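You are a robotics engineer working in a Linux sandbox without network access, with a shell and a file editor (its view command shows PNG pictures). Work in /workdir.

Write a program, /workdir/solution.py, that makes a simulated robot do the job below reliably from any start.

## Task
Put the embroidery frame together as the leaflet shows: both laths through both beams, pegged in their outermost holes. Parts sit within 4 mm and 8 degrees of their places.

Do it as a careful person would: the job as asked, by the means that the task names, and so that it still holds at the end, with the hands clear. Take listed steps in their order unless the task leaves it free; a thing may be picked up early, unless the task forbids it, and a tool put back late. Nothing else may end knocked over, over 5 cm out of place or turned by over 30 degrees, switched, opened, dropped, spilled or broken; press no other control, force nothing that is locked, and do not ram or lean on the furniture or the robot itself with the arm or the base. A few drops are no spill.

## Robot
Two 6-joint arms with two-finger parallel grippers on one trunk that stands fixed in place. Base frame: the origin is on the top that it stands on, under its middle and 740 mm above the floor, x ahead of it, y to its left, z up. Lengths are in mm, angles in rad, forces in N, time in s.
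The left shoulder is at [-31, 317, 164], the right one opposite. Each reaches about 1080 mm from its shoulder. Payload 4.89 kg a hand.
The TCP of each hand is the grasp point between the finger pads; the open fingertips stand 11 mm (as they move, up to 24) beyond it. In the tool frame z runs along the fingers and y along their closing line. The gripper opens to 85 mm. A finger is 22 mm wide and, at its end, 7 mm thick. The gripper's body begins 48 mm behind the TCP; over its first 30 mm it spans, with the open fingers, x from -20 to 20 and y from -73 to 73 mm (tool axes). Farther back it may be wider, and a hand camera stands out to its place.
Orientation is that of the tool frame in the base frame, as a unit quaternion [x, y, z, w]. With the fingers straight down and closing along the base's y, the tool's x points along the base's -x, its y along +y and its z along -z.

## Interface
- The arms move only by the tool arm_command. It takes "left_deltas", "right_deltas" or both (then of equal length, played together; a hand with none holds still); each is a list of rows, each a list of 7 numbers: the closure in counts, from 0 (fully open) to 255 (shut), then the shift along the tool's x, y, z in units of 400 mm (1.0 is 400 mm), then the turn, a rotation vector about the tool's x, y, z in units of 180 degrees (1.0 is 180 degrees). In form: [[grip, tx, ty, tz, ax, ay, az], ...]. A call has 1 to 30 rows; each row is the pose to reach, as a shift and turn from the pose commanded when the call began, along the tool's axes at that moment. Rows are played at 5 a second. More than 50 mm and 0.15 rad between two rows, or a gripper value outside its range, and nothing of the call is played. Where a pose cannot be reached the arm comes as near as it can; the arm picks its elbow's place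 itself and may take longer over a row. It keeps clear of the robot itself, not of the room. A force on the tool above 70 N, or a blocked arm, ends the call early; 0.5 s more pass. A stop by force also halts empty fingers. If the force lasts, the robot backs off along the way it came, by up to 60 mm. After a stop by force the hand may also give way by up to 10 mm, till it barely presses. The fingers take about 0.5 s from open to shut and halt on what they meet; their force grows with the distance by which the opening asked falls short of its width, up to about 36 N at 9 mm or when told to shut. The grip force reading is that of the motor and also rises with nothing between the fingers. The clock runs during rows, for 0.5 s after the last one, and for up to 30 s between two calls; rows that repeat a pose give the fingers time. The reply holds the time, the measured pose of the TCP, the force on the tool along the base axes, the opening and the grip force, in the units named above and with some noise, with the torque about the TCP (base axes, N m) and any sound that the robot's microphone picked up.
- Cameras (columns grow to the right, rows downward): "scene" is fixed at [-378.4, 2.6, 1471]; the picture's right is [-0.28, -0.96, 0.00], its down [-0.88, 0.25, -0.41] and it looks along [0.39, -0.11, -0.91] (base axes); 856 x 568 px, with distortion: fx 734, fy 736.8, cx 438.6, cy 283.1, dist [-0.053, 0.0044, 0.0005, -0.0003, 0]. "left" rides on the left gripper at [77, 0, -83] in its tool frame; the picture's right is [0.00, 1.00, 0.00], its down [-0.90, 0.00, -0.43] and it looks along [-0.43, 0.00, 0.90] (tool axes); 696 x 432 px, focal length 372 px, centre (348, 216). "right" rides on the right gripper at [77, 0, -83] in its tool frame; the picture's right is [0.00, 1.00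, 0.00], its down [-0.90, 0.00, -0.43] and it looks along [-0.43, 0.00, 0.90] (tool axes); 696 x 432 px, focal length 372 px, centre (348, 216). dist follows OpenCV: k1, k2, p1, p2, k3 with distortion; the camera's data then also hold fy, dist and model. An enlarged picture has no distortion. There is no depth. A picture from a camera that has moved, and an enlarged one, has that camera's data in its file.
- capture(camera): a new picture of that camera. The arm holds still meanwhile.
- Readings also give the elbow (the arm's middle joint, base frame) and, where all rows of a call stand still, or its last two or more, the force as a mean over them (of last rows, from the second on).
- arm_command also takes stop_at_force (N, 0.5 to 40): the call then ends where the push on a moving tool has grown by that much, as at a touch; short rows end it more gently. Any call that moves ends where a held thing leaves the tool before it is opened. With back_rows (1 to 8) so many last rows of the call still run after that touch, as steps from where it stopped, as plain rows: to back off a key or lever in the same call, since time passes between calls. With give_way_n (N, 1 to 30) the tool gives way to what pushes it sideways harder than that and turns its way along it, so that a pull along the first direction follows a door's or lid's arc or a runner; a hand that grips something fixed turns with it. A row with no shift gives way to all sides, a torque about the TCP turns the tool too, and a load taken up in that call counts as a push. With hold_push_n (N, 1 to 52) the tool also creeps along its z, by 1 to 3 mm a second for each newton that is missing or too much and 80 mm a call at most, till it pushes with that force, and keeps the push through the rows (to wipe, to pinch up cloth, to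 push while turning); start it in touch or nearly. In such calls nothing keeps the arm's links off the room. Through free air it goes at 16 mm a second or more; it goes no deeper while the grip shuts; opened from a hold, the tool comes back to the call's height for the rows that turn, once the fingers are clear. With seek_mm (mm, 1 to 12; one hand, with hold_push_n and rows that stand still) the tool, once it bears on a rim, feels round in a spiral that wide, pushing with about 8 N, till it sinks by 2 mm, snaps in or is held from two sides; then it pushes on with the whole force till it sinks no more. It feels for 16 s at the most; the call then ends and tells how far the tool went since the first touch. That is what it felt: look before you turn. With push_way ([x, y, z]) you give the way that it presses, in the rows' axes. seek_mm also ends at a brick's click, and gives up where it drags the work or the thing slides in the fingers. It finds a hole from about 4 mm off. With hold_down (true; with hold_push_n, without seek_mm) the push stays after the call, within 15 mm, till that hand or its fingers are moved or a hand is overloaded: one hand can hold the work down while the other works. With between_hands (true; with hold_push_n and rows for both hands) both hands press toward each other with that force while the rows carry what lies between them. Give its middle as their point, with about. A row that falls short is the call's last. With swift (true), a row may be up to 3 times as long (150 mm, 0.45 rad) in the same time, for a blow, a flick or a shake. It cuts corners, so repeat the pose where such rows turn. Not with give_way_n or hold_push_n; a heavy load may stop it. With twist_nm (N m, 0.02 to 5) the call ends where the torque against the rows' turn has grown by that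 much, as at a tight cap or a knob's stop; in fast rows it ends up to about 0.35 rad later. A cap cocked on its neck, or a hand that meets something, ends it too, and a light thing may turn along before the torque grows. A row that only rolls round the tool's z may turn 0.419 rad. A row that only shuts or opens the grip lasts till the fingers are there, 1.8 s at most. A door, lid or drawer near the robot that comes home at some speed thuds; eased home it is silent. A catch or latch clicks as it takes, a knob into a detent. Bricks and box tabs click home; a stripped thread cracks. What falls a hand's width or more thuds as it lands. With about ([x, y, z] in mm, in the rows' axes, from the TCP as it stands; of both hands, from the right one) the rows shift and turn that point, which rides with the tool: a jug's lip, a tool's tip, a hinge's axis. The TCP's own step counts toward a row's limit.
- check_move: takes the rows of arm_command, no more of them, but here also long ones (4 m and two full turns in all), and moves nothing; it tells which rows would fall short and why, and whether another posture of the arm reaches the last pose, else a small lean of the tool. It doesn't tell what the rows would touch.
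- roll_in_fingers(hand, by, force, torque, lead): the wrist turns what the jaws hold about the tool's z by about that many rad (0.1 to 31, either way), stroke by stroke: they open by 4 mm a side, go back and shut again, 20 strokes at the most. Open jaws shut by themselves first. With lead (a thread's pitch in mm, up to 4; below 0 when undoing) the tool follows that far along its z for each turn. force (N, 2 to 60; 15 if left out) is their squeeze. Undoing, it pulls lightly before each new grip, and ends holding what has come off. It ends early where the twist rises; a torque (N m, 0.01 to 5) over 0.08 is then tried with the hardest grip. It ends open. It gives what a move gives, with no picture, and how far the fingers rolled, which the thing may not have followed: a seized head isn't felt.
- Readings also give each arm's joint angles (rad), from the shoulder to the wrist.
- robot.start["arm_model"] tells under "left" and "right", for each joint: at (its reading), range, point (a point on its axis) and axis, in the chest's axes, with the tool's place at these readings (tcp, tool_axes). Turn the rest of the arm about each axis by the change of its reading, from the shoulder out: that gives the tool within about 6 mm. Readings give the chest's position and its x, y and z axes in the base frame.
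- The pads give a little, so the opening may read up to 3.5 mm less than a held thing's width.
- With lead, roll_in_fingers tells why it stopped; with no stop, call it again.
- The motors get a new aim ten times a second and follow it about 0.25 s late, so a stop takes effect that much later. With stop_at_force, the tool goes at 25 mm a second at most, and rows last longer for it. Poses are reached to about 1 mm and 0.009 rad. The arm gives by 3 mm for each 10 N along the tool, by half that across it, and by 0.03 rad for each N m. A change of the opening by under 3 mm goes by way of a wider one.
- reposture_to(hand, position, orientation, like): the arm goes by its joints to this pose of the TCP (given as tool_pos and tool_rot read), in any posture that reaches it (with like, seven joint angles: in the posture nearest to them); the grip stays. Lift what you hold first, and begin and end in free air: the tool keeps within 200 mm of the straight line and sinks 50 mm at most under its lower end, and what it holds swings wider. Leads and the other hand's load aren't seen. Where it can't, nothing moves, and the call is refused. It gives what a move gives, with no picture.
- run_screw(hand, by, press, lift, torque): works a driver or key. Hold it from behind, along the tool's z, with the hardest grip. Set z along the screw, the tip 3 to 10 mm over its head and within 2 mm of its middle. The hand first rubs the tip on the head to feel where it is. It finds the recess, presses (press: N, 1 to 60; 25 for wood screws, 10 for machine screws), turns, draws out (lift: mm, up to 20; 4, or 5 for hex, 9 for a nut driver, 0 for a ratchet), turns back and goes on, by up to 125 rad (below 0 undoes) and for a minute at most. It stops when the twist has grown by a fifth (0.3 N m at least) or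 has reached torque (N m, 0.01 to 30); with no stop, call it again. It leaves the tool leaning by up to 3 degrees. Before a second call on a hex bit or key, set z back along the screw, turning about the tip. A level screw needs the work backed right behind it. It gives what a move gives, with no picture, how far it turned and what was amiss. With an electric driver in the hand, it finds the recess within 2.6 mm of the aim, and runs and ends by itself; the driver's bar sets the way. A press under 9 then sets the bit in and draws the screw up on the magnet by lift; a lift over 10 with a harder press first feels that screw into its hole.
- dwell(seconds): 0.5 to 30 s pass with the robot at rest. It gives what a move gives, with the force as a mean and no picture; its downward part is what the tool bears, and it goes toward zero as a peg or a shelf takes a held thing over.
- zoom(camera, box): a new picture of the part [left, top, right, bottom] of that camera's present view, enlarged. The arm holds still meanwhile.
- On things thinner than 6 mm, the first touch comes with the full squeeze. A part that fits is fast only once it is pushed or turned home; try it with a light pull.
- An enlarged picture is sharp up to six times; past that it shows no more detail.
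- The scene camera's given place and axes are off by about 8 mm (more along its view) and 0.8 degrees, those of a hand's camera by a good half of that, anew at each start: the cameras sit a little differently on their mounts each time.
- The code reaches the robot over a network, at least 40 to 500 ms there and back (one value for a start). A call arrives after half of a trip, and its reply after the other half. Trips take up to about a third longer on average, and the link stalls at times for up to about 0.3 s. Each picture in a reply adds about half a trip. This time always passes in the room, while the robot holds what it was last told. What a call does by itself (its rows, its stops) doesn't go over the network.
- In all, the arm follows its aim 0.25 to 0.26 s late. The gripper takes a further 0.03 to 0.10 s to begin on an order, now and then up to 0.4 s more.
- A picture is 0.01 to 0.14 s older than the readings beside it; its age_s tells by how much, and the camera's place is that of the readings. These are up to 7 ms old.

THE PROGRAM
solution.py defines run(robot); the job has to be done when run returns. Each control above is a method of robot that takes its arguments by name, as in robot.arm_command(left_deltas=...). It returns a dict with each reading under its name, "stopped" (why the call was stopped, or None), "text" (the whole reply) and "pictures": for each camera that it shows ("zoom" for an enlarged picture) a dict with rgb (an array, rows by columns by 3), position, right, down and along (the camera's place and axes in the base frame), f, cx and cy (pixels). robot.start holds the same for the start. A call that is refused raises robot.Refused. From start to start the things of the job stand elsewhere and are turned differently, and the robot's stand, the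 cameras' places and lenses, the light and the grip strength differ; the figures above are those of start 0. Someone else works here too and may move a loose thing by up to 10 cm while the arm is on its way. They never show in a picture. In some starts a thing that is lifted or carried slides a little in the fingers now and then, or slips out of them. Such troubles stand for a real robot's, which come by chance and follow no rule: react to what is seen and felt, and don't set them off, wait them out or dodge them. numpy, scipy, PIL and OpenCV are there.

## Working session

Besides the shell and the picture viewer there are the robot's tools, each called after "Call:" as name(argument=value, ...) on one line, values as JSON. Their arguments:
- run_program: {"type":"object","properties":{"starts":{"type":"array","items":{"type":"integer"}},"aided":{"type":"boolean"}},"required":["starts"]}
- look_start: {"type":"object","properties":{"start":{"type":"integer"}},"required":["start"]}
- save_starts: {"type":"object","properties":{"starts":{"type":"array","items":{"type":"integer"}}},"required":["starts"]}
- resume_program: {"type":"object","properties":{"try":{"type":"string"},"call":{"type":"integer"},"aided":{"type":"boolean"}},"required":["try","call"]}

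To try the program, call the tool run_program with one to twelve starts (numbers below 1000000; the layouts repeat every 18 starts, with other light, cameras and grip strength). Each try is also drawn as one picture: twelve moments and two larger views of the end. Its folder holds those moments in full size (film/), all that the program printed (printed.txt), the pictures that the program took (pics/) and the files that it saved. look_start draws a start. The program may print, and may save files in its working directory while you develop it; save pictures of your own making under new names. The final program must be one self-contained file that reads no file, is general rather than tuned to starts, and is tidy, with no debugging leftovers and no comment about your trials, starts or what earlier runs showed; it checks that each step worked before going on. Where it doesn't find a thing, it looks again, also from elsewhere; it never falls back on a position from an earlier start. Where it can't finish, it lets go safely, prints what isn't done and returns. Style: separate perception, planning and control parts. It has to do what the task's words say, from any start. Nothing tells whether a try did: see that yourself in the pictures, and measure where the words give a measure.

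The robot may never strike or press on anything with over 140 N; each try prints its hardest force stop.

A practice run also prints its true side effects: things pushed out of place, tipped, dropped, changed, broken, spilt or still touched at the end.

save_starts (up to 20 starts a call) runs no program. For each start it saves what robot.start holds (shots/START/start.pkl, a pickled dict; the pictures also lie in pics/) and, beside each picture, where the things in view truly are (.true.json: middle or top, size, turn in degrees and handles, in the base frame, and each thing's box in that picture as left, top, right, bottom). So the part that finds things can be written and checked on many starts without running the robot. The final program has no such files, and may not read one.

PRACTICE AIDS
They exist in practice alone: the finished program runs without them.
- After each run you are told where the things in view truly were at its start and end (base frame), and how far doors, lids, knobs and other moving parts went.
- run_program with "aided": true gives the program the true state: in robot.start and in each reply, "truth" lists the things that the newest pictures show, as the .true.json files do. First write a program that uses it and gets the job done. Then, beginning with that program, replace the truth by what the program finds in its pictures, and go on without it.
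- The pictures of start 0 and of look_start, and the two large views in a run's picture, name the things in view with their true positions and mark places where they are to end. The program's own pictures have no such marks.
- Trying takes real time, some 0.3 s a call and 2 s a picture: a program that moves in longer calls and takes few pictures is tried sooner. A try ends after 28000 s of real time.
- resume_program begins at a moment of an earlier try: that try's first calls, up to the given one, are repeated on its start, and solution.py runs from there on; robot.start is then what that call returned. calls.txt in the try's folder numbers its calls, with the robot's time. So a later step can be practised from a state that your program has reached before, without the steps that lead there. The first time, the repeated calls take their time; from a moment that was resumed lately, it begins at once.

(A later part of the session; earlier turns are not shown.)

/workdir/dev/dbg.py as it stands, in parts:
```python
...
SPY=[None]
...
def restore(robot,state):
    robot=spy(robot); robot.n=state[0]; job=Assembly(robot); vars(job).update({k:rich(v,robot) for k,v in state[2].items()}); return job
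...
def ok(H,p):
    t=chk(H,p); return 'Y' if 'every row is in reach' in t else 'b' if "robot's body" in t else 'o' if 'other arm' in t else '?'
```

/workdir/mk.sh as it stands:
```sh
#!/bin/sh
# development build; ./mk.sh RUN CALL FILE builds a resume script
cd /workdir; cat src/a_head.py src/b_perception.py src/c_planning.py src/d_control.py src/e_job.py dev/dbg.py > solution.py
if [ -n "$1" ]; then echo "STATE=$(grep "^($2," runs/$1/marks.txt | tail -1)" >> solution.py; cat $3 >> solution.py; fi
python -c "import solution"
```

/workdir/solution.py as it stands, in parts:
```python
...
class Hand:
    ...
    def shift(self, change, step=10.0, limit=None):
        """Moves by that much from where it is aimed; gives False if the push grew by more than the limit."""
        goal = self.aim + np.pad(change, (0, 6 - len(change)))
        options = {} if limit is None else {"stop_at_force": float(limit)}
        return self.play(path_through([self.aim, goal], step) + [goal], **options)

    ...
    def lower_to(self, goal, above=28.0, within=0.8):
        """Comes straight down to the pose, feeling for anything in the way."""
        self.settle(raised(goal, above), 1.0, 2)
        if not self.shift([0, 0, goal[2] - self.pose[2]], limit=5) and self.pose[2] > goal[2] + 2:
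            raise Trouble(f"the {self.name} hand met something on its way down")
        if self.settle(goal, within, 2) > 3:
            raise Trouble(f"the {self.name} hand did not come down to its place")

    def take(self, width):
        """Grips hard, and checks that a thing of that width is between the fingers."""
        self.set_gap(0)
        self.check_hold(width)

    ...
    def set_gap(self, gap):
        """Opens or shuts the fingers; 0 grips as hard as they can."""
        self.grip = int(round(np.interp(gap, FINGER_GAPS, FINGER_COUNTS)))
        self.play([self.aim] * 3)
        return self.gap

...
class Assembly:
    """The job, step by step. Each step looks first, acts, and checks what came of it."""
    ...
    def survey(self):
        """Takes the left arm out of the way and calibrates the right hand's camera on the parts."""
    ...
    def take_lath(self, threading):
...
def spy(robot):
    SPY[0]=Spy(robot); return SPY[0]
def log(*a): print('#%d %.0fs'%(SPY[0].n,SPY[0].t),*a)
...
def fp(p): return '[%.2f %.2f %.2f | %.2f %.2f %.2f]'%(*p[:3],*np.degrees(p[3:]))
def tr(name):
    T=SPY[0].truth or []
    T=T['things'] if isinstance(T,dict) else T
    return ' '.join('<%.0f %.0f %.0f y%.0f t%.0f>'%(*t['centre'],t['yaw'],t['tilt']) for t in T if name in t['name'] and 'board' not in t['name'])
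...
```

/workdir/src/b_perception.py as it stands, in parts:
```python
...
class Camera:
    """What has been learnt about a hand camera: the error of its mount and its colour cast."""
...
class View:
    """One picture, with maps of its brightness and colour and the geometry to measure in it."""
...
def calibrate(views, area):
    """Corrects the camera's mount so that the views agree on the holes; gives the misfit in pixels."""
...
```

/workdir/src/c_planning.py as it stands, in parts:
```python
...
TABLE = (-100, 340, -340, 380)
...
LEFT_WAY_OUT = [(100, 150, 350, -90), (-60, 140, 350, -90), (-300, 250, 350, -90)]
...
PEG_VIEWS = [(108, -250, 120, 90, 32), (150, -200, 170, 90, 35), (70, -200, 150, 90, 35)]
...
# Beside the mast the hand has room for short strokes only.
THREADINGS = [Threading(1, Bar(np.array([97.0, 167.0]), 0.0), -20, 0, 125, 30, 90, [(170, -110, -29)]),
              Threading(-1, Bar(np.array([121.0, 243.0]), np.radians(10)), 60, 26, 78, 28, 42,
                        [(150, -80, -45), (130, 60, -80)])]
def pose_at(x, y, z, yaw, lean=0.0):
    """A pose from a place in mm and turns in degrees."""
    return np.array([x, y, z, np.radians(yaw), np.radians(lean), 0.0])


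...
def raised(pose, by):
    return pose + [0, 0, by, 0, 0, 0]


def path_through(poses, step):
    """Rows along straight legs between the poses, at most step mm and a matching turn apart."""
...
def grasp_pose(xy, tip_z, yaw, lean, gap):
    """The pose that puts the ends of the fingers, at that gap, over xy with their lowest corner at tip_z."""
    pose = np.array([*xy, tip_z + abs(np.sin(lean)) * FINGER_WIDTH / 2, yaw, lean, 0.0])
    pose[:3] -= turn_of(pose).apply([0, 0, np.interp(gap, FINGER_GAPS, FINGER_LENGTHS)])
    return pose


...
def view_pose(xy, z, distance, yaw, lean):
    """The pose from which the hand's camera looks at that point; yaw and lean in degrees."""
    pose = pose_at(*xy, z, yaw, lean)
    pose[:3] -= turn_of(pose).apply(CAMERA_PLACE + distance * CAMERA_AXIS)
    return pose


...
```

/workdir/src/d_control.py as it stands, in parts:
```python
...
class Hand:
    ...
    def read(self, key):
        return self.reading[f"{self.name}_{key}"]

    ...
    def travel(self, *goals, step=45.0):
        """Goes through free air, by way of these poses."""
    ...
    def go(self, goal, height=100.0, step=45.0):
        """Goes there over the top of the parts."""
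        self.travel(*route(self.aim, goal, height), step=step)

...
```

View /workdir/runs/033_start0/film.png

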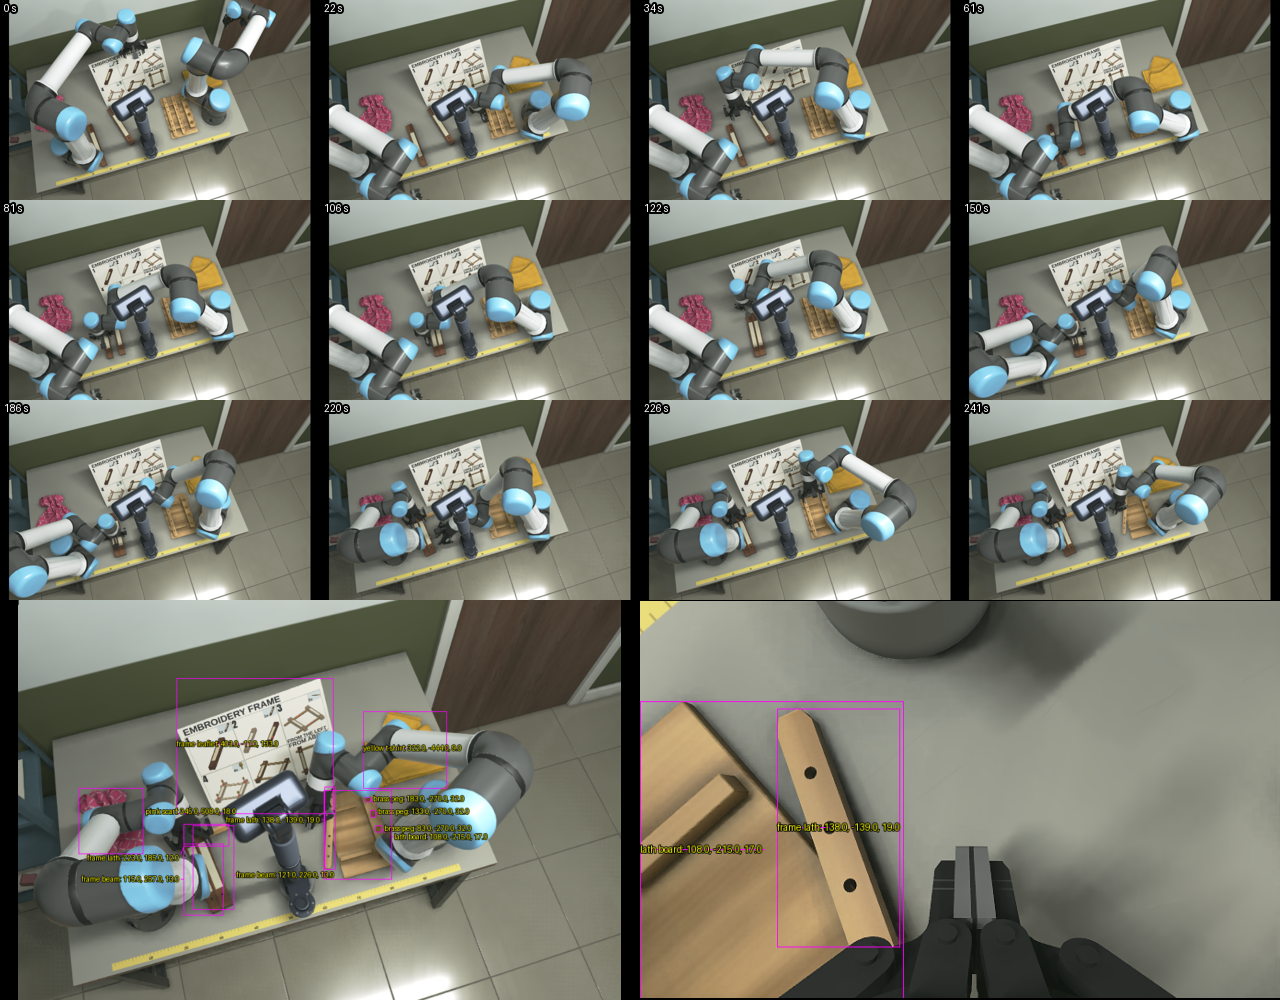

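```bash
cd /workdir; tail -5 runs/033_start0/calls.txt | cut -c1-400; for s in 0 1 2 3 4 5 6 7 8 9 10 11 12 13 14 15 16 17; do python - <<E
import json,glob
T=json.load(open(glob.glob('shots/$s/pics/*scene.true.json')[0]))['things']
print($s,[(t['name'][-7:],t['centre'][:2],t.get('yaw')) for t in T if 'leaflet' in t['name'] or 'beam' in t['name'] or 'lath' in t['name']])
E
done
```

```text
167 236.4 s arm_command
168 236.5 s capture
169 238.1 s arm_command
170 240.5 s arm_command
171 240.7 s capture
0 [('me beam', [139.0, 130.0], -72.0), ('me beam', [66.0, 288.0], -81.0), ('me lath', [108.0, -160.0], -90.0), ('me lath', [108.0, -212.0], -90.0), ('leaflet', [403.0, -11.0], -83.0)]
1 [('me beam', [82.0, 149.0], -111.0), ('me beam', [127.0, 298.0], -89.0), ('me lath', [108.0, -160.0], -90.0), ('me lath', [108.0, -212.0], -90.0), ('leaflet', [410.0, 156.0], -98.0)]
2 [('me beam', [114.0, 121.0], -80.0), ('me beam', [145.0, 292.0], -74.0), ('me lath', [137.0, -162.0], -91.0), ('me lath', [137.0, -214.0], -91.0), ('leaflet', [459.0, 84.0], -85.0)]
3 [('me beam', [96.0, 140.0], -68.0), ('me beam', [62.0, 275.0], -72.0), ('me lath', [109.0, -160.0], -91.0), ('me lath', [108.0, -212.0], -91.0), ('leaflet', [429.0, 2.0], -87.0), ('h board', [108.0, -215.0], -91.0)]
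4 [('me beam', [101.0, 155.0], -89.0), ('me lath', [106.0, -161.0], -90.0), ('me lath', [106.0, -213.0], -90.0), ('leaflet', [443.0, 65.0], -72.0)]
5 [('me beam', [94.0, 142.0], -100.0), ('me beam', [100.0, 294.0], -85.0), ('me lath', [106.0, -155.0], -92.0), ('me lath', [104.0, -207.0], -92.0), ('leaflet', [416.0, 44.0], -79.0), ('h board', [104.0, -210.0], -92.0)]
6 [('me beam', [81.0, 140.0], -74.0), ('me beam', [101.0, 277.0], -74.0), ('me lath', [126.0, -161.0], -93.0), ('me lath', [123.0, -213.0], -93.0), ('leaflet', [479.0, 122.0], -103.0), ('h board', [123.0, -216.0], -93.0)]
7 [('me beam', [124.0, 145.0], -95.0), ('me beam', [92.0, 297.0], -87.0), ('me lath', [132.0, -162.0], -91.0), ('me lath', [131.0, -214.0], -91.0), ('leaflet', [389.0, -23.0], -90.0), ('h board', [131.0, -217.0], -91.0)]
8 [('me beam', [158.0, 124.0], -66.0), ('me beam', [143.0, 268.0], -83.0), ('me lath', [108.0, -160.0], -90.0), ('me lath', [108.0, -212.0], -90.0), ('leaflet', [470.0, 152.0], -96.0)]
9 [('me beam', [99.0, 138.0], -95.0), ('me beam', [92.0, 261.0], -63.0), ('me lath', [108.0, -161.0], -92.0), ('me lath', [106.0, -213.0], -92.0), ('leaflet', [408.0, 32.0], -90.0)]
10 [('me beam', [114.0, 134.0], -86.0), ('me beam', [135.0, 301.0], -88.0), ('me lath', [108.0, -160.0], -90.0), ('me lath', [108.0, -212.0], -90.0), ('leaflet', [409.0, 105.0], -89.0)]
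11 [('me beam', [93.0, 120.0], -81.0), ('me beam', [89.0, 283.0], -67.0), ('me lath', [108.0, -160.0], -90.0), ('me lath', [108.0, -212.0], -90.0), ('leaflet', [394.0, 62.0], -98.0)]
12 [('me beam', [84.0, 143.0], -107.0), ('me beam', [92.0, 285.0], -72.0), ('me lath', [110.0, -158.0], -90.0), ('me lath', [109.0, -210.0], -90.0), ('leaflet', [416.0, 102.0], -103.0)]
13 [('me beam', [116.0, 145.0], -116.0), ('me beam', [92.0, 296.0], -84.0), ('me lath', [108.0, -160.0], -90.0), ('me lath', [108.0, -212.0], -90.0), ('leaflet', [429.0, 145.0], -92.0)]
14 [('me beam', [84.0, 112.0], -100.0), ('me beam', [94.0, 272.0], -68.0), ('me lath', [108.0, -160.0], -90.0), ('me lath', [108.0, -212.0], -90.0), ('leaflet', [429.0, 34.0], -100.0)]
15 [('me beam', [107.0, 121.0], -97.0), ('me beam', [99.0, 300.0], -81.0), ('me lath', [108.0, -160.0], -90.0), ('me lath', [108.0, -212.0], -90.0), ('leaflet', [413.0, 82.0], -90.0), ('h board', [108.0, -215.0], -90.0)]
16 [('me beam', [71.0, 129.0], -68.0), ('me beam', [146.0, 304.0], -102.0), ('me lath', [108.0, -160.0], -90.0), ('me lath', [108.0, -212.0], -90.0), ('leaflet', [457.0, 65.0], -80.0)]
17 [('me beam', [130.0, 141.0], -113.0), ('me beam', [82.0, 291.0], -80.0), ('me lath', [108.0, -160.0], -90.0), ('me lath', [108.0, -212.0], -90.0), ('leaflet', [463.0, 96.0], -108.0)]
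```

```bash
cd /workdir; cat > dev/x.py <<'E'
def run(robot):
    job=restore(robot,STATE); robot=SPY[0]; L,R=job.left,job.right
    R.go(pose_at(180, -120, 160, 0, 25))
    L.travel(*(pose_at(*p) for p in LEFT_WAY_OUT[1::-1]), pose_at(70, 160, 200, 0))
    L.travel(pose_at(70,160,80,0))
    for lean in (-25,-15,0,10,20):
        for st in (-60,-40,-20,0,20):
            print('lean',lean,'st',st,''.join(ok(L,grasp_pose([97+st,y],4,0,np.radians(lean),64)) for y in (164,168,172,176,180,186,192)))
    for lean,st in ((-20,-20),(-20,0),(0,0),(0,20),(10,0)):
        try: L.travel(grasp_pose([97+st,164],32,0,np.radians(lean),64))
        except Trouble as e: print(e); continue
        print('L',lean,st,'R',''.join(ok(R,grasp_pose([x,y],4,-np.pi/2,np.radians(30),20)) for x in (180,192) for y in (0,40,80,100,120)),
          ''.join(ok(R,view_pose([192,147],26,d,-90,l)) for d,l in ((190,45),(230,50),(200,38))), ''.join(ok(R,view_pose([192,82],16,d,-90,l)) for d,l in ((170,25),(200,15))))
E
./mk.sh 032_start1 65 dev/x.py
```

```text
(no output)
```

Call:
resume_program(try="032_start1", call=65, aided=true)

```text
start 1: the program ran to its end; ended at 165 s after 258 calls; force stops 0; side effects: none; picture: runs/034_start1/film.png
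truly, at the start (base frame, mm): frame beam middle [82.0, 149.0, 13.0], turned -111.0 degrees; frame beam middle [127.0, 298.0, 13.0], turned -89.0 degrees; frame lath middle [108.0, -160.0, 24.0], turned -90.0 degrees; frame lath middle [108.0, -212.0, 24.0], turned -90.0 degrees; brass peg middle [33.0, -270.0, 32.0], turned 90.0 degrees; brass peg middle [83.0, -270.0, 32.0], turned 90.0 degrees; brass peg middle [133.0, -270.0, 32.0], turned 90.0 degrees; brass peg middle [183.0, -270.0, 32.0], turned 90.0 degrees; frame leaflet middle [410.0, 156.0, 133.0], turned -98.0 degrees; yellow t-shirt middle [322.0, -444.0, 9.0], its own corners (two of the hem, then the upper outer ends) [[388.0, -323.0, 2.0], [381.0, -324.0, 16.0], [459.0, -425.0, 9.0], [468.0, -435.0, 10.0]], the middle of its top edge [226.0, -347.0, 23.0], 32% lying open
truly, at the end (base frame, mm): frame beam middle [101.0, 151.0, 13.0], turned -90.0 degrees; frame beam middle [101.0, 183.0, 13.0], turned -90.0 degrees; frame lath middle [108.0, -160.0, 24.0], turned -90.0 degrees; frame lath middle [108.0, -212.0, 24.0], turned -90.0 degrees; brass peg middle [33.0, -270.0, 32.0], turned 90.0 degrees; brass peg middle [83.0, -270.0, 32.0], turned 90.0 degrees; brass peg middle [133.0, -270.0, 32.0], turned 90.0 degrees; brass peg middle [183.0, -270.0, 32.0], turned 90.0 degrees; lath board middle [108.0, -215.0, 17.0], turned -90.0 degrees; frame leaflet middle [410.0, 156.0, 133.0], turned -98.0 degrees; yellow t-shirt middle [322.0, -444.0, 9.0], its own corners (two of the hem, then the upper outer ends) [[388.0, -323.0, 2.0], [381.0, -324.0, 16.0], [459.0, -425.0, 9.0], [468.0, -435.0, 10.0]], the middle of its top edge [226.0, -347.0, 23.0], 32% lying open; disc middle [168.0, 180.0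, -325.0], turned 90.0 degrees; disc middle [168.0, 240.0, -325.0], turned 90.0 degrees; black thumb nut middle [228.0, 240.0, -320.0], turned 90.0 degrees; brass pressure washer middle [168.0, 300.0, -323.0], turned 90.0 degrees; peg board middle [198.0, 240.0, -332.0], turned -90.0 degrees
lean -25 st -60 YYYYYYb
lean -25 st -40 YYYYbbb
lean -25 st -20 YYbbbbb
lean -25 st 0 Ybbbbbb
lean -25 st 20 bbbbbbb
lean -15 st -60 YYYYbbb
lean -15 st -40 YYbbbbb
lean -15 st -20 Ybbbbbb
lean -15 st 0 bbbbbbb
lean -15 st 20 bbbbbbb
lean 0 st -60 YYbbbbb
lean 0 st -40 YYbbbbb
lean 0 st -20 YYbbbbb
lean 0 st 0 YYbbbbb
lean 0 st 20 YYYbbbb
lean 10 st -60 YYYYbbb
lean 10 st -40 YYYYYbb
lean 10 st -20 YYYYYYb
lean 10 st 0 YYYYYYY
lean 10 st 20 YYYYYYY
lean 20 st -60 YYYYYYb
lean 20 st -40 YYYYYYY
lean 20 st -20 YYYYYYY
lean 20 st 0 YYYYYYY
lean 20 st 20 YYYYYYY
L -20 -20 R YYYYYYYYYY YYY YY
L -20 0 R YYYYYYYYYY YYY YY
L 0 0 R YYYYYYYYYY YYY YY
L 0 20 R YYYYYYYYYY YYY YY
L 10 0 R YYYYYYYYYY YYY YY
```

```bash
cd /workdir; cat runs/032_start4/pics/289_right.json; cat > dev/ds.py <<'E'
import json,glob,numpy as np,re
from PIL import Image
exec(open('/workdir/src/a_head.py').read()+open('/workdir/src/b_perception.py').read()+open('/workdir/src/c_planning.py').read())
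np.set_printoptions(precision=2,suppress=True,linewidth=200)
CAMS={}
def load(f):
    """a View of a saved right-hand picture, with the mount from the run's log"""
    d=json.load(open(f[:-4]+'.json')); d['rgb']=np.array(Image.open(f).convert('RGB'))
    run=f.split('/pics/')[0]; st=run.split('start')[-1]
    if st not in CAMS:
        first=[g for r in sorted(glob.glob(f'/workdir/runs/*_start{st}'))[::-1] if 'cal ' in open(r+'/printed.txt').read() for g in [sorted(glob.glob(r+'/pics/*_right.png'))[1:8]]]
        cam=Camera(d,np.array(d['position'])); CAMS[st]=cam
        if first:
            V=[]
            for g in first[0]:
                e=json.load(open(g[:-4]+'.json')); e['rgb']=np.array(Image.open(g).convert('RGB')); V.append(View(e,cam,np.array(e['position'])))
            calibrate(V,TABLE)
    return View(d,CAMS[st],np.array(d['position'])),d
def camof(f):
    d=json.load(open(f[:-4]+'.json')); return np.array(d['position']),np.array(d['along'])
E
python - <<'E'
exec(open('/workdir/dev/ds.py').read())
fs=[f for f in sorted(glob.glob('/workdir/runs/0[123]*/pics/*_right.png')) if camof(f)[0][1]<-235 and camof(f)[0][2]>180]
from collections import Counter
print(Counter(f.split('/')[3] for f in fs))
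E
```

```text
{"position": [108.4, -276.2, 228.4], "right": [-1.0, -0.0033, 0.0018], "down": [-0.0035, 0.994, -0.1091], "along": [-0.0014, -0.1091, -0.994], "f": 372.3, "cx": 348.0, "cy": 216.0, "age_s": 0.032}Counter({'032_start0': 5, '032_start1': 5, '032_start2': 5, '032_start4': 5, '028_start16': 2, '029_start16': 2, '019_start4': 1, '020_start4': 1, '021_start9': 1, '022_start16': 1, '022_start9': 1, '023_start16': 1, '023_start9': 1, '026_start16': 1, '026_start9': 1, '032_start3': 1, '032_start5': 1, '033_start0': 1, '033_start1': 1})
```

```bash
cd /workdir; cat > dev/col2.py <<'E'

def things(name):
    T=SPY[0].truth; T=T['things'] if isinstance(T,dict) else T
    return [t for t in T if t['name']==name]
def run(robot):
    robot=spy(robot); job=Assembly(robot); R=job.right; job.survey()
    rng=np.random.default_rng(int(abs(robot.start['left_contact_force'][0]*1000+robot.start['right_contact_force'][1]*100+R.camera.mount[0]*1e4)))
    D=[]
    def snap(tag,pose=None):
        if pose is not None:
            try: R.go(pose)
            except Trouble: log('no',tag); return
        pic=robot.capture(camera='right')['pictures']['right']
        D.append((tag,pic,R.pose,robot.truth))
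    def drop(poses,frac,step):
        rows=path_through([R.aim,*poses],step); k=max(2,int(frac*len(rows))); rows=rows[:k+3]
        r=R.rows(rows)
        for x in r[k:]: x[0]=150
        R.reading=robot.arm_command(right_deltas=r[-30:] if len(r)<=30 else r[:30]); R.aim=R.pose; R.grip=150
        log('dropped at',fp(rows[k-1]),R.reading['stopped'])
        R.set_gap(85); R.shift([0,0,40],step=20); robot.dwell(seconds=2)
    over=[view_pose([x,y],0,310,0,25) for x,y in ((150,-170),(160,10),(150,180))]
    try:
        for p in PEG_VIEWS: snap('pegview',pose_at(*p))
        pegs=sorted([np.array(t['centre'][:2]) for t in things('brass peg')],key=lambda p:-p[0])
        for th,end in zip(THREADINGS,(pose_at(192,-40,0,-90,30),pose_at(60,80,0,-80,28))):
            job.take_lath(th); R.travel(raised(R.aim,35),step=15); z=R.aim[2]
            drop([pose_at(x,y,z,yaw,th.lean) for x,y,yaw in th.way_round]+[raised(end,z)],rng.uniform(0.15,0.9),25)
            for p in over[:2]: snap('lath',p)
            log('laths',tr('lath'))
        for peg in pegs[:3]:
            grip = grasp_pose(peg + [0, -4], 36, np.pi / 2, np.radians(30), 15)
            R.set_gap(30); R.go(raised(grip, 25)); snap('peghover'); R.lower_to(grip, 25); R.take(15); snap('pegheld')
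            R.shift([0,0,32],step=6); snap('peglifted'); z=R.aim[2]
            drop([pose_at(160,-120,z,70,30),pose_at(170,60,z,10,30),pose_at(150,200,z,-30,30)],rng.uniform(0.05,0.95),25)
            for p in over: snap('peg',p)
            log('pegs',tr('peg'))
    except Trouble as e: log('TROUBLE',e)
    pickle.dump((R.camera.mount,R.camera.cast,R.camera.from_tool,D),open('col2.pkl','wb'))
E
sed -i 's/0.0), -20, 0, 125/0.0), -10, 10, 125/' src/c_planning.py; ./mk.sh; cat dev/col2.py >> solution.py
```

```text
(no output)
```

Call:
run_program(starts=[20,21,24,26,28,31,33,35], aided=true)

```text
start 20: the program ran to its end; ended at 189 s after 120 calls; force stops 0; side effects: none; picture: runs/035_start20/film.png
truly, at the start (base frame, mm): frame beam middle [114.0, 121.0, 13.0], turned -80.0 degrees; frame beam middle [145.0, 292.0, 13.0], turned -74.0 degrees; frame lath middle [137.0, -162.0, 24.0], turned -91.0 degrees; frame lath middle [137.0, -214.0, 24.0], turned -91.0 degrees; brass peg middle [61.0, -271.0, 32.0], turned 89.0 degrees; brass peg middle [111.0, -271.0, 32.0], turned 89.0 degrees; brass peg middle [161.0, -272.0, 32.0], turned 89.0 degrees; brass peg middle [211.0, -273.0, 32.0], turned 89.0 degrees; frame leaflet middle [459.0, 83.0, 133.0], turned -85.0 degrees; yellow t-shirt middle [322.0, -444.0, 9.0], its own corners (two of the hem, then the upper outer ends) [[388.0, -323.0, 2.0], [381.0, -325.0, 16.0], [459.0, -425.0, 9.0], [468.0, -435.0, 10.0]], the middle of its top edge [226.0, -347.0, 23.0], 32% lying open; lath board middle [137.0, -217.0, 17.0], turned -91.0 degrees
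truly, at the end (base frame, mm): frame beam middle [114.0, 121.0, 13.0], turned -79.0 degrees; frame beam middle [145.0, 292.0, 13.0], turned -74.0 degrees; frame lath middle [160.0, -131.0, 18.0], turned -118.0 degrees; frame lath middle [185.0, -63.0, 8.0], turned -133.0 degrees; brass peg middle [61.0, -271.0, 32.0], turned 89.0 degrees; brass peg middle [169.0, 91.0, 8.0], turned 10.0 degrees; brass peg middle [171.0, 21.0, 8.0], turned 11.0 degrees; brass peg middle [144.0, 210.0, 8.0], turned 5.0 degrees; frame leaflet middle [459.0, 83.0, 133.0], turned -85.0 degrees; pink scarf middle [345.0, 508.0, 18.0], its own corners [[384.0, 483.0, 1.0], [445.0, 590.0, 1.0], [250.0, 601.0, 1.0], [216.0, 441.0, 1.0]], 37% lying open
#16 31s cal 0.1921504438193826 [-1.5   3.   -1.94 -0.    0.    0.  ]
#30 51s lath (136.56 -213.84 -0.80d z28.0) (136.17 -213.69 -0.95d z28.0) [0.79 0.30 0.02 | 0.07 0.16 0.08]
#32 56s dropped at [178.00 -84.55 74.78 | -51.18 30.00 0.00] None
#39 67s laths <137 -162 24 y-91 t0> <172 -74 19 y-142 t9>
#50 80s lath (137.07 -161.52 -0.83d z28.0) (137.27 -161.88 -1.16d z28.0) [0.41 0.00 -0.05 | -0.12 0.38 0.00]
#52 84s dropped at [125.66 -120.30 76.43 | -23.05 28.16 0.14] None
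#59 94s laths <160 -131 18 y-118 t7> <185 -63 8 y-133 t3>
#70 113s dropped at [161.43 120.00 93.58 | -7.14 30.00 0.00] None
#79 126s pegs <61 -271 32 y89 t0> <111 -271 32 y89 t0> <161 -272 32 y89 t0> <144 210 8 y5 t90>
#90 144s dropped at [164.29 100.00 94.38 | -1.43 30.00 0.00] None
#99 157s pegs <61 -271 32 y89 t0> <111 -271 32 y89 t0> <171 21 8 y11 t90> <144 210 8 y5 t90>
#111 176s dropped at [167.14 80.00 96.10 | 4.29 30.00 0.00] None
#120 189s pegs <61 -271 32 y89 t0> <169 91 8 y10 t90> <171 21 8 y11 t90> <144 210 8 y5 t90>

start 21: the program ran to its end; ended at 54 s after 30 calls; force stops 0; side effects: frame lath is still touched; picture: runs/035_start21/film.png
truly, at the start (base frame, mm): frame beam middle [96.0, 140.0, 13.0], turned -68.0 degrees; frame beam middle [62.0, 275.0, 13.0], turned -72.0 degrees; frame lath middle [109.0, -160.0, 24.0], turned -91.0 degrees; frame lath middle [108.0, -212.0, 24.0], turned -91.0 degrees; brass peg middle [33.0, -269.0, 32.0], turned 89.0 degrees; brass peg middle [83.0, -269.0, 32.0], turned 89.0 degrees; brass peg middle [133.0, -270.0, 32.0], turned 89.0 degrees; brass peg middle [183.0, -271.0, 32.0], turned 89.0 degrees; frame leaflet middle [429.0, 2.0, 133.0], turned -87.0 degrees; yellow t-shirt middle [322.0, -444.0, 9.0], its own corners (two of the hem, then the upper outer ends) [[388.0, -323.0, 2.0], [381.0, -324.0, 16.0], [459.0, -425.0, 9.0], [468.0, -435.0, 10.0]], the middle of its top edge [226.0, -347.0, 23.0], 32% lying open
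truly, at the end (base frame, mm): frame beam middle [96.0, 140.0, 13.0], turned -68.0 degrees; frame beam middle [62.0, 275.0, 13.0], turned -72.0 degrees; frame lath middle [109.0, -160.0, 24.0], turned -91.0 degrees; frame lath middle [108.0, -211.0, 24.0], turned -91.0 degrees; brass peg middle [33.0, -269.0, 32.0], turned 89.0 degrees; brass peg middle [83.0, -269.0, 32.0], turned 89.0 degrees; brass peg middle [133.0, -270.0, 32.0], turned 89.0 degrees; lath board middle [108.0, -215.0, 17.0], turned -91.0 degrees; yellow t-shirt middle [322.0, -444.0, 9.0], its own corners (two of the hem, then the upper outer ends) [[388.0, -323.0, 2.0], [381.0, -324.0, 16.0], [459.0, -425.0, 9.0], [468.0, -435.0, 10.0]], the middle of its top edge [226.0, -347.0, 23.0], 32% lying open; frame leaflet middle [429.0, 2.0, 133.0], turned -87.0 degrees
#16 32s cal 0.045025451557118255 [-3.55 -4.2  11.69  0.01  0.   -0.  ]
#30 54s lath (108.28 -211.56 -0.69d z28.0) None [0.16 0.11 -0.58 | -0.26 -0.09 0.02]
#30 54s TROUBLE the lath is not where it was

start 24: the program ran to its end; ended at 208 s after 120 calls; force stops 0; side effects: none; picture: runs/035_start24/film.png
truly, at the start (base frame, mm): frame beam middle [81.0, 140.0, 13.0], turned -74.0 degrees; frame beam middle [101.0, 277.0, 13.0], turned -74.0 degrees; frame lath middle [126.0, -161.0, 24.0], turned -93.0 degrees; frame lath middle [123.0, -213.0, 24.0], turned -93.0 degrees; brass peg middle [46.0, -267.0, 32.0], turned 87.0 degrees; brass peg middle [96.0, -269.0, 32.0], turned 87.0 degrees; brass peg middle [145.0, -272.0, 32.0], turned 87.0 degrees; brass peg middle [195.0, -274.0, 32.0], turned 87.0 degrees; frame leaflet middle [479.0, 122.0, 133.0], turned -103.0 degrees; yellow t-shirt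 middle [322.0, -444.0, 9.0], its own corners (two of the hem, then the upper outer ends) [[388.0, -323.0, 2.0], [381.0, -324.0, 16.0], [459.0, -425.0, 9.0], [468.0, -435.0, 10.0]], the middle of its top edge [226.0, -347.0, 23.0], 32% lying open
truly, at the end (base frame, mm): frame beam middle [81.0, 140.0, 13.0], turned -74.0 degrees; frame beam middle [101.0, 277.0, 13.0], turned -74.0 degrees; frame lath middle [164.0, -69.0, 13.0], turned -143.0 degrees; frame lath middle [191.0, -43.0, 8.0], turned -157.0 degrees; brass peg middle [45.0, -267.0, 32.0], turned 87.0 degrees; brass peg middle [169.0, 84.0, 8.0], turned 12.0 degrees; brass peg middle [136.0, 42.0, 10.0], turned -58.0 degrees; brass peg middle [162.0, 134.0, 18.0], turned 0.0 degrees; frame leaflet middle [479.0, 122.0, 133.0], turned -103.0 degrees; pink scarf middle [345.0, 508.0, 18.0], its own corners [[384.0, 483.0, 1.0], [445.0, 590.0, 1.0], [250.0, 601.0, 1.0], [215.0, 441.0, 1.0]], 37% lying open
#16 34s cal 0.10853019941359138 [-3.21 -0.54  4.29 -0.    0.   -0.  ]
#31 57s lath (123.38 -212.48 -2.93d z28.0) (123.19 -212.65 -2.96d z28.0) [0.88 -0.40 0.32 | -0.03 0.16 -0.03]
#33 63s dropped at [186.00 -59.09 75.00 | -73.36 30.00 0.00] None
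#40 76s laths <126 -161 24 y-93 t0> <182 -47 18 y-161 t7>
#51 90s lath (126.12 -160.49 -2.79d z28.0) (126.10 -161.08 -2.74d z28.0) [0.41 -0.74 0.15 | -0.11 0.01 0.25]
#53 96s dropped at [144.29 -40.00 75.79 | -55.00 28.00 0.00] None
#60 108s laths <164 -69 13 y-143 t9> <190 -43 8 y-157 t2>
#70 126s dropped at [170.00 60.00 95.15 | 10.00 30.00 0.00] None
#79 140s pegs <46 -267 32 y87 t0> <96 -269 32 y87 t0> <146 -272 32 y87 t0> <162 133 18 y2 t133>
#91 160s dropped at [163.64 -54.55 95.22 | 48.18 30.00 0.00] None
#100 174s pegs <45 -267 32 y87 t0> <95 -269 32 y87 t0> <136 42 10 y-58 t99> <162 133 18 y2 t133>
#111 194s dropped at [170.00 60.00 94.98 | 10.00 30.00 0.00] None
#120 208s pegs <45 -267 32 y87 t0> <169 84 8 y12 t90> <136 42 10 y-58 t99> <162 134 18 y0 t135>

start 26: the program ran to its end; ended at 187 s after 121 calls; force stops 0; side effects: none; picture: runs/035_start26/film.png
truly, at the start (base frame, mm): frame beam middle [158.0, 124.0, 13.0], turned -66.0 degrees; frame beam middle [143.0, 268.0, 13.0], turned -83.0 degrees; frame lath middle [108.0, -160.0, 24.0], turned -90.0 degrees; frame lath middle [108.0, -212.0, 24.0], turned -90.0 degrees; brass peg middle [33.0, -270.0, 32.0], turned 90.0 degrees; brass peg middle [83.0, -270.0, 32.0], turned 90.0 degrees; brass peg middle [133.0, -270.0, 32.0], turned 90.0 degrees; frame leaflet middle [470.0, 152.0, 133.0], turned -96.0 degrees; yellow t-shirt middle [322.0, -444.0, 9.0], its own corners (two of the hem, then the upper outer ends) [[388.0, -323.0, 2.0], [381.0, -324.0, 16.0], [459.0, -425.0, 9.0], [468.0, -435.0, 10.0]], the middle of its top edge [226.0, -347.0, 23.0], 32% lying open
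truly, at the end (base frame, mm): frame beam middle [158.0, 124.0, 13.0], turned -66.0 degrees; frame beam middle [143.0, 268.0, 13.0], turned -83.0 degrees; frame lath middle [159.0, -46.0, 11.0], turned -151.0 degrees; frame lath middle [177.0, -84.0, 4.0], turned -122.0 degrees; brass peg middle [33.0, -270.0, 32.0], turned 90.0 degrees; brass peg middle [179.0, 55.0, 8.0], turned -157.0 degrees; brass peg middle [185.0, -21.0, 8.0], turned -178.0 degrees; brass peg middle [149.0, 94.0, 20.0], turned 8.0 degrees; frame leaflet middle [470.0, 152.0, 133.0], turned -96.0 degrees; pink scarf middle [345.0, 508.0, 18.0], its own corners [[384.0, 483.0, 1.0], [445.0, 590.0, 1.0], [250.0, 601.0, 1.0], [215.0, 441.0, 1.0]], 37% lying open
#16 31s cal 0.18477622890402412 [ 4.09  2.56  0.44 -0.    0.   -0.01]
#33 55s lath (108.38 -211.71 0.05d z28.0) (108.30 -211.23 -0.12d z28.0) [-0.13 0.20 -0.48 | 0.11 0.02 -0.16]
#35 59s dropped at [174.00 -97.27 75.82 | -40.09 30.00 0.00] None
#42 70s laths <108 -160 24 y-90 t0> <177 -84 4 y-122 t0>
#52 82s lath (108.20 -159.75 -0.09d z28.0) (108.28 -159.70 -0.42d z28.0) [0.68 0.10 0.25 | -0.07 0.13 0.16]
#54 87s dropped at [141.43 -20.00 76.56 | -60.00 28.00 0.00] None
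#61 98s laths <159 -46 11 y-151 t6> <177 -84 4 y-122 t0>
#73 117s dropped at [168.18 27.27 94.42 | 20.91 30.00 0.00] None
#82 129s pegs <33 -270 32 y90 t0> <83 -270 32 y90 t0> <133 -270 32 y90 t0> <149 93 20 y7 t144>
#92 145s dropped at [164.55 -38.18 95.19 | 42.73 30.00 0.00] None
#101 157s pegs <33 -270 32 y90 t0> <83 -270 32 y90 t0> <185 -21 8 y-178 t90> <149 93 20 y7 t144>
#112 175s dropped at [168.18 27.27 94.86 | 20.91 30.00 0.00] None
#121 187s pegs <33 -270 32 y90 t0> <179 55 8 y-157 t90> <185 -21 8 y-178 t90> <149 94 20 y8 t145>

start 28: the program ran to its end; ended at 179 s after 116 calls; force stops 0; side effects: none; picture: runs/035_start28/film.png
truly, at the start (base frame, mm): frame beam middle [114.0, 134.0, 13.0], turned -86.0 degrees; frame beam middle [135.0, 301.0, 13.0], turned -88.0 degrees; frame lath middle [108.0, -160.0, 24.0], turned -90.0 degrees; frame lath middle [108.0, -212.0, 24.0], turned -90.0 degrees; brass peg middle [33.0, -270.0, 32.0], turned 90.0 degrees; brass peg middle [133.0, -270.0, 32.0], turned 90.0 degrees; brass peg middle [183.0, -270.0, 32.0], turned 90.0 degrees; frame leaflet middle [409.0, 105.0, 133.0], turned -89.0 degrees; yellow t-shirt middle [322.0, -444.0, 9.0], its own corners (two of the hem, then the upper outer ends) [[388.0, -323.0, 2.0], [381.0, -325.0, 16.0], [459.0, -425.0, 9.0], [468.0, -435.0, 10.0]], the middle of its top edge [226.0, -347.0, 23.0], 32% lying open
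truly, at the end (base frame, mm): frame beam middle [114.0, 134.0, 13.0], turned -86.0 degrees; frame beam middle [135.0, 301.0, 13.0], turned -88.0 degrees; frame lath middle [174.0, -105.0, 10.0], turned -133.0 degrees; frame lath middle [177.0, -71.0, 9.0], turned -135.0 degrees; brass peg middle [33.0, -270.0, 32.0], turned 90.0 degrees; brass peg middle [167.0, 72.0, 22.0], turned -35.0 degrees; brass peg middle [130.0, 206.0, 8.0], turned 30.0 degrees; brass peg middle [167.0, -175.0, 16.0], turned 11.0 degrees; frame leaflet middle [409.0, 105.0, 133.0], turned -89.0 degrees; pink scarf middle [345.0, 508.0, 18.0], its own corners [[384.0, 483.0, 1.0], [445.0, 590.0, 1.0], [250.0, 601.0, 1.0], [216.0, 441.0, 1.0]], 37% lying open
#16 30s cal 0.12386225758809649 [4.92 5.85 0.24 0.01 0.   0.  ]
#31 52s lath (107.95 -211.84 -0.07d z28.0) (107.85 -211.90 -0.32d z28.0) [0.10 0.16 0.22 | -0.51 0.02 0.39]
#33 56s dropped at [178.00 -84.55 75.22 | -51.18 30.00 0.00] None
#40 67s laths <108 -160 24 y-90 t0> <177 -71 9 y-135 t3>
#51 80s lath (108.17 -159.87 -0.14d z28.0) (108.14 -159.87 -0.48d z28.0) [0.31 0.39 -0.25 | -0.21 0.02 -0.03]
#53 84s dropped at [150.00 -80.00 76.09 | -45.00 28.00 0.00] None
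#60 95s laths <174 -105 10 y-133 t4> <177 -71 9 y-135 t3>
#70 109s dropped at [170.92 -190.99 93.69 | 79.97 29.95 -0.03] None
#79 122s pegs <33 -270 32 y90 t0> <133 -270 32 y90 t0> <167 -175 16 y11 t90>
#89 139s dropped at [158.57 140.00 94.73 | -12.86 30.00 0.00] None
#98 152s pegs <33 -270 32 y90 t0> <130 206 8 y30 t90> <167 -175 16 y11 t90>
#107 167s dropped at [166.36 -5.45 94.80 | 31.82 30.00 0.00] None
#116 179s pegs <33 -270 32 y90 t0> <167 72 22 y-35 t180> <130 206 8 y30 t90> <167 -175 16 y11 t90>

start 31: the program ran to its end; ended at 197 s after 118 calls; force stops 0; side effects: none; picture: runs/035_start31/film.png
truly, at the start (base frame, mm): frame beam middle [116.0, 145.0, 13.0], turned -116.0 degrees; frame beam middle [92.0, 296.0, 13.0], turned -84.0 degrees; frame lath middle [108.0, -160.0, 24.0], turned -90.0 degrees; frame lath middle [108.0, -212.0, 24.0], turned -90.0 degrees; brass peg middle [33.0, -270.0, 32.0], turned 90.0 degrees; brass peg middle [83.0, -270.0, 32.0], turned 90.0 degrees; brass peg middle [183.0, -270.0, 32.0], turned 90.0 degrees; frame leaflet middle [429.0, 145.0, 133.0], turned -92.0 degrees; yellow t-shirt middle [322.0, -444.0, 9.0], its own corners (two of the hem, then the upper outer ends) [[388.0, -323.0, 2.0], [381.0, -324.0, 16.0], [459.0, -425.0, 9.0], [468.0, -435.0, 10.0]], the middle of its top edge [226.0, -347.0, 23.0], 32% lying open; lath board middle [108.0, -215.0, 17.0], turned -90.0 degrees
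truly, at the end (base frame, mm): frame beam middle [116.0, 145.0, 13.0], turned -116.0 degrees; frame beam middle [92.0, 296.0, 13.0], turned -84.0 degrees; frame lath middle [170.0, -112.0, 17.0], turned -129.0 degrees; frame lath middle [172.0, -82.0, 4.0], turned 67.0 degrees; brass peg middle [33.0, -270.0, 32.0], turned 90.0 degrees; brass peg middle [111.0, 12.0, 8.0], turned -26.0 degrees; brass peg middle [98.0, 264.0, 8.0], turned -38.0 degrees; brass peg middle [163.0, -4.0, 8.0], turned -5.0 degrees; frame leaflet middle [429.0, 145.0, 133.0], turned -92.0 degrees; pink scarf middle [345.0, 508.0, 18.0], its own corners [[384.0, 483.0, 1.0], [445.0, 590.0, 1.0], [250.0, 601.0, 1.0], [215.0, 441.0, 1.0]], 37% lying open
#17 34s cal 0.14211296203613855 [-2.66  0.13 -1.58  0.   -0.    0.  ]
#31 56s lath (108.37 -211.66 -0.05d z28.0) (108.01 -211.21 -0.39d z28.0) [-0.33 0.37 0.32 | -0.08 0.02 0.03]
#33 60s dropped at [170.00 -110.00 76.07 | -29.00 30.00 0.00] None
#40 71s laths <108 -160 24 y-90 t0> <172 -82 4 y67 t180>
#51 85s lath (108.16 -159.70 -0.08d z28.0) (108.10 -159.73 -0.39d z28.0) [-0.18 0.05 -0.45 | -0.42 0.02 0.13]
#53 89s dropped at [140.32 -89.91 75.43 | -39.40 28.01 -0.02] None
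#60 101s laths <170 -112 17 y-129 t37> <172 -82 4 y67 t180>
#70 118s dropped at [165.45 -21.82 95.43 | 37.27 30.00 0.00] None
#79 131s pegs <33 -270 32 y90 t0> <83 -270 32 y90 t0> <163 -4 8 y-5 t90>
#89 149s dropped at [164.29 100.00 93.21 | -1.43 30.00 0.00] None
#98 163s pegs <33 -270 32 y90 t0> <83 -270 32 y90 t0> <98 264 8 y-38 t90> <163 -4 8 y-5 t90>
#109 183s dropped at [164.29 100.00 97.48 | -1.43 30.00 0.00] None
#118 196s pegs <33 -270 32 y90 t0> <111 12 8 y-26 t90> <98 264 8 y-38 t90> <163 -4 8 y-5 t90>

start 33: the program ran to its end; ended at 183 s after 116 calls; force stops 0; side effects: none; picture: runs/035_start33/film.png
truly, at the start (base frame, mm): frame beam middle [107.0, 121.0, 13.0], turned -97.0 degrees; frame beam middle [99.0, 300.0, 13.0], turned -81.0 degrees; frame lath middle [108.0, -160.0, 24.0], turned -90.0 degrees; frame lath middle [108.0, -212.0, 24.0], turned -90.0 degrees; brass peg middle [33.0, -270.0, 32.0], turned 90.0 degrees; brass peg middle [83.0, -270.0, 32.0], turned 90.0 degrees; brass peg middle [133.0, -270.0, 32.0], turned 90.0 degrees; brass peg middle [183.0, -270.0, 32.0], turned 90.0 degrees; frame leaflet middle [413.0, 82.0, 133.0], turned -90.0 degrees; lath board middle [108.0, -215.0, 17.0], turned -90.0 degrees
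truly, at the end (base frame, mm): frame beam middle [107.0, 121.0, 13.0], turned -97.0 degrees; frame beam middle [99.0, 300.0, 13.0], turned -81.0 degrees; frame lath middle [171.0, -89.0, 12.0], turned -145.0 degrees; frame lath middle [170.0, -92.0, 4.0], turned -113.0 degrees; brass peg middle [146.0, 237.0, 8.0], turned 3.0 degrees; brass peg middle [159.0, 60.0, 22.0], turned -27.0 degrees; brass peg middle [172.0, -6.0, 8.0], turned 164.0 degrees; frame leaflet middle [413.0, 82.0, 133.0], turned -90.0 degrees; pink scarf middle [345.0, 508.0, 18.0], its own corners [[384.0, 483.0, 1.0], [445.0, 590.0, 1.0], [250.0, 601.0, 1.0], [215.0, 441.0, 1.0]], 37% lying open
#17 32s cal 0.12482341778421255 [-0.44  2.49  9.39 -0.   -0.    0.  ]
#31 53s lath (108.55 -212.02 -0.06d z28.0) (108.26 -211.38 -0.05d z28.0) [0.59 0.63 -0.08 | 0.22 0.13 -0.16]
#33 57s dropped at [172.00 -103.64 75.14 | -34.55 30.00 0.00] None
#40 67s laths <108 -160 24 y-90 t0> <170 -93 8 y-114 t24>
#48 77s lath (108.27 -160.01 -0.09d z28.0) (108.22 -160.12 0.06d z28.0) [0.51 -0.25 0.15 | -0.04 0.24 0.03]
#50 82s dropped at [147.14 -60.00 75.46 | -50.00 28.00 0.00] None
#57 93s laths <170 -89 12 y-146 t0> <170 -92 4 y-113 t0>
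#67 108s dropped at [162.73 -70.91 95.03 | 53.64 30.00 0.00] None
#76 120s pegs <33 -270 32 y90 t0> <83 -270 32 y90 t0> <133 -270 32 y90 t0> <172 -6 8 y164 t90>
#88 139s dropped at [167.27 10.91 96.04 | 26.36 30.00 0.00] None
#97 151s pegs <33 -270 32 y90 t0> <83 -270 32 y90 t0> <159 60 22 y-27 t180> <172 -6 8 y164 t90>
#107 170s dropped at [155.71 160.00 93.91 | -18.57 30.00 0.00] None
#116 183s pegs <33 -270 32 y90 t0> <146 237 8 y3 t90> <159 60 22 y-27 t180> <172 -6 8 y164 t90>

start 35: the program ran to its end; ended at 203 s after 119 calls; force stops 0; side effects: none; picture: runs/035_start35/film.png
truly, at the start (base frame, mm): frame beam middle [130.0, 141.0, 13.0], turned -113.0 degrees; frame beam middle [82.0, 291.0, 13.0], turned -80.0 degrees; frame lath middle [108.0, -160.0, 24.0], turned -90.0 degrees; frame lath middle [108.0, -212.0, 24.0], turned -90.0 degrees; brass peg middle [33.0, -270.0, 32.0], turned 90.0 degrees; brass peg middle [83.0, -270.0, 32.0], turned 90.0 degrees; brass peg middle [133.0, -270.0, 32.0], turned 90.0 degrees; brass peg middle [183.0, -270.0, 32.0], turned 90.0 degrees; frame leaflet middle [463.0, 96.0, 133.0], turned -108.0 degrees; yellow t-shirt middle [322.0, -444.0, 9.0], its own corners (two of the hem, then the upper outer ends) [[388.0, -323.0, 2.0], [381.0, -324.0, 16.0], [459.0, -425.0, 9.0], [468.0, -435.0, 10.0]], the middle of its top edge [226.0, -347.0, 23.0], 32% lying open; lath board middle [108.0, -215.0, 17.0], turned -90.0 degrees
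truly, at the end (base frame, mm): frame beam middle [130.0, 141.0, 13.0], turned -113.0 degrees; frame beam middle [82.0, 291.0, 13.0], turned -80.0 degrees; frame lath middle [106.0, -158.0, 24.0], turned -91.0 degrees; frame lath middle [176.0, -69.0, 9.0], turned -138.0 degrees; brass peg middle [146.0, 110.0, 7.0], turned 73.0 degrees; brass peg middle [153.0, 88.0, 7.0], turned 17.0 degrees; brass peg middle [257.0, 17.0, 8.0], turned 17.0 degrees; frame leaflet middle [463.0, 96.0, 133.0], turned -108.0 degrees; pink scarf middle [345.0, 508.0, 18.0], its own corners [[384.0, 483.0, 1.0], [445.0, 590.0, 1.0], [250.0, 601.0, 1.0], [215.0, 441.0, 1.0]], 37% lying open
#17 35s cal 0.12959611098281273 [ 0.8  -1.28 -0.93 -0.    0.   -0.  ]
#32 59s lath (108.11 -211.86 0.06d z28.0) (108.26 -211.48 -0.22d z28.0) [0.23 0.14 -0.08 | -0.09 -0.09 -0.35]
#34 64s dropped at [178.00 -84.55 74.56 | -51.18 30.00 0.00] None
#41 76s laths <108 -160 24 y-90 t0> <176 -69 9 y-138 t3>
#52 91s lath (108.08 -159.81 -0.05d z28.0) (108.67 -159.29 -0.24d z28.0) [-0.30 0.47 -0.55 | 0.11 0.24 -0.25]
#54 94s dropped at [141.43 -20.00 75.24 | -60.00 28.00 0.00] stopped in row 1 (right hand): the held thing left the tool; the commanded pose is now the measured one
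#61 105s laths <106 -158 24 y-91 t0> <176 -69 9 y-138 t3>
#70 121s dropped at [163.64 -54.55 93.84 | 48.18 30.00 0.00] None
#79 135s pegs <33 -270 32 y90 t0> <83 -270 32 y90 t0> <133 -270 32 y90 t0> <163 26 8 y-7 t90>
#89 153s dropped at [167.27 10.91 94.45 | 26.36 30.00 0.00] None
#98 167s pegs <33 -270 32 y90 t0> <83 -270 32 y90 t0> <154 88 8 y2 t90> <257 17 8 y17 t90>
#110 188s dropped at [170.00 60.00 96.80 | 10.00 30.00 0.00] None
#119 202s pegs <33 -270 32 y90 t0> <146 110 7 y73 t90> <153 88 7 y17 t79> <257 17 8 y17 t90>
```

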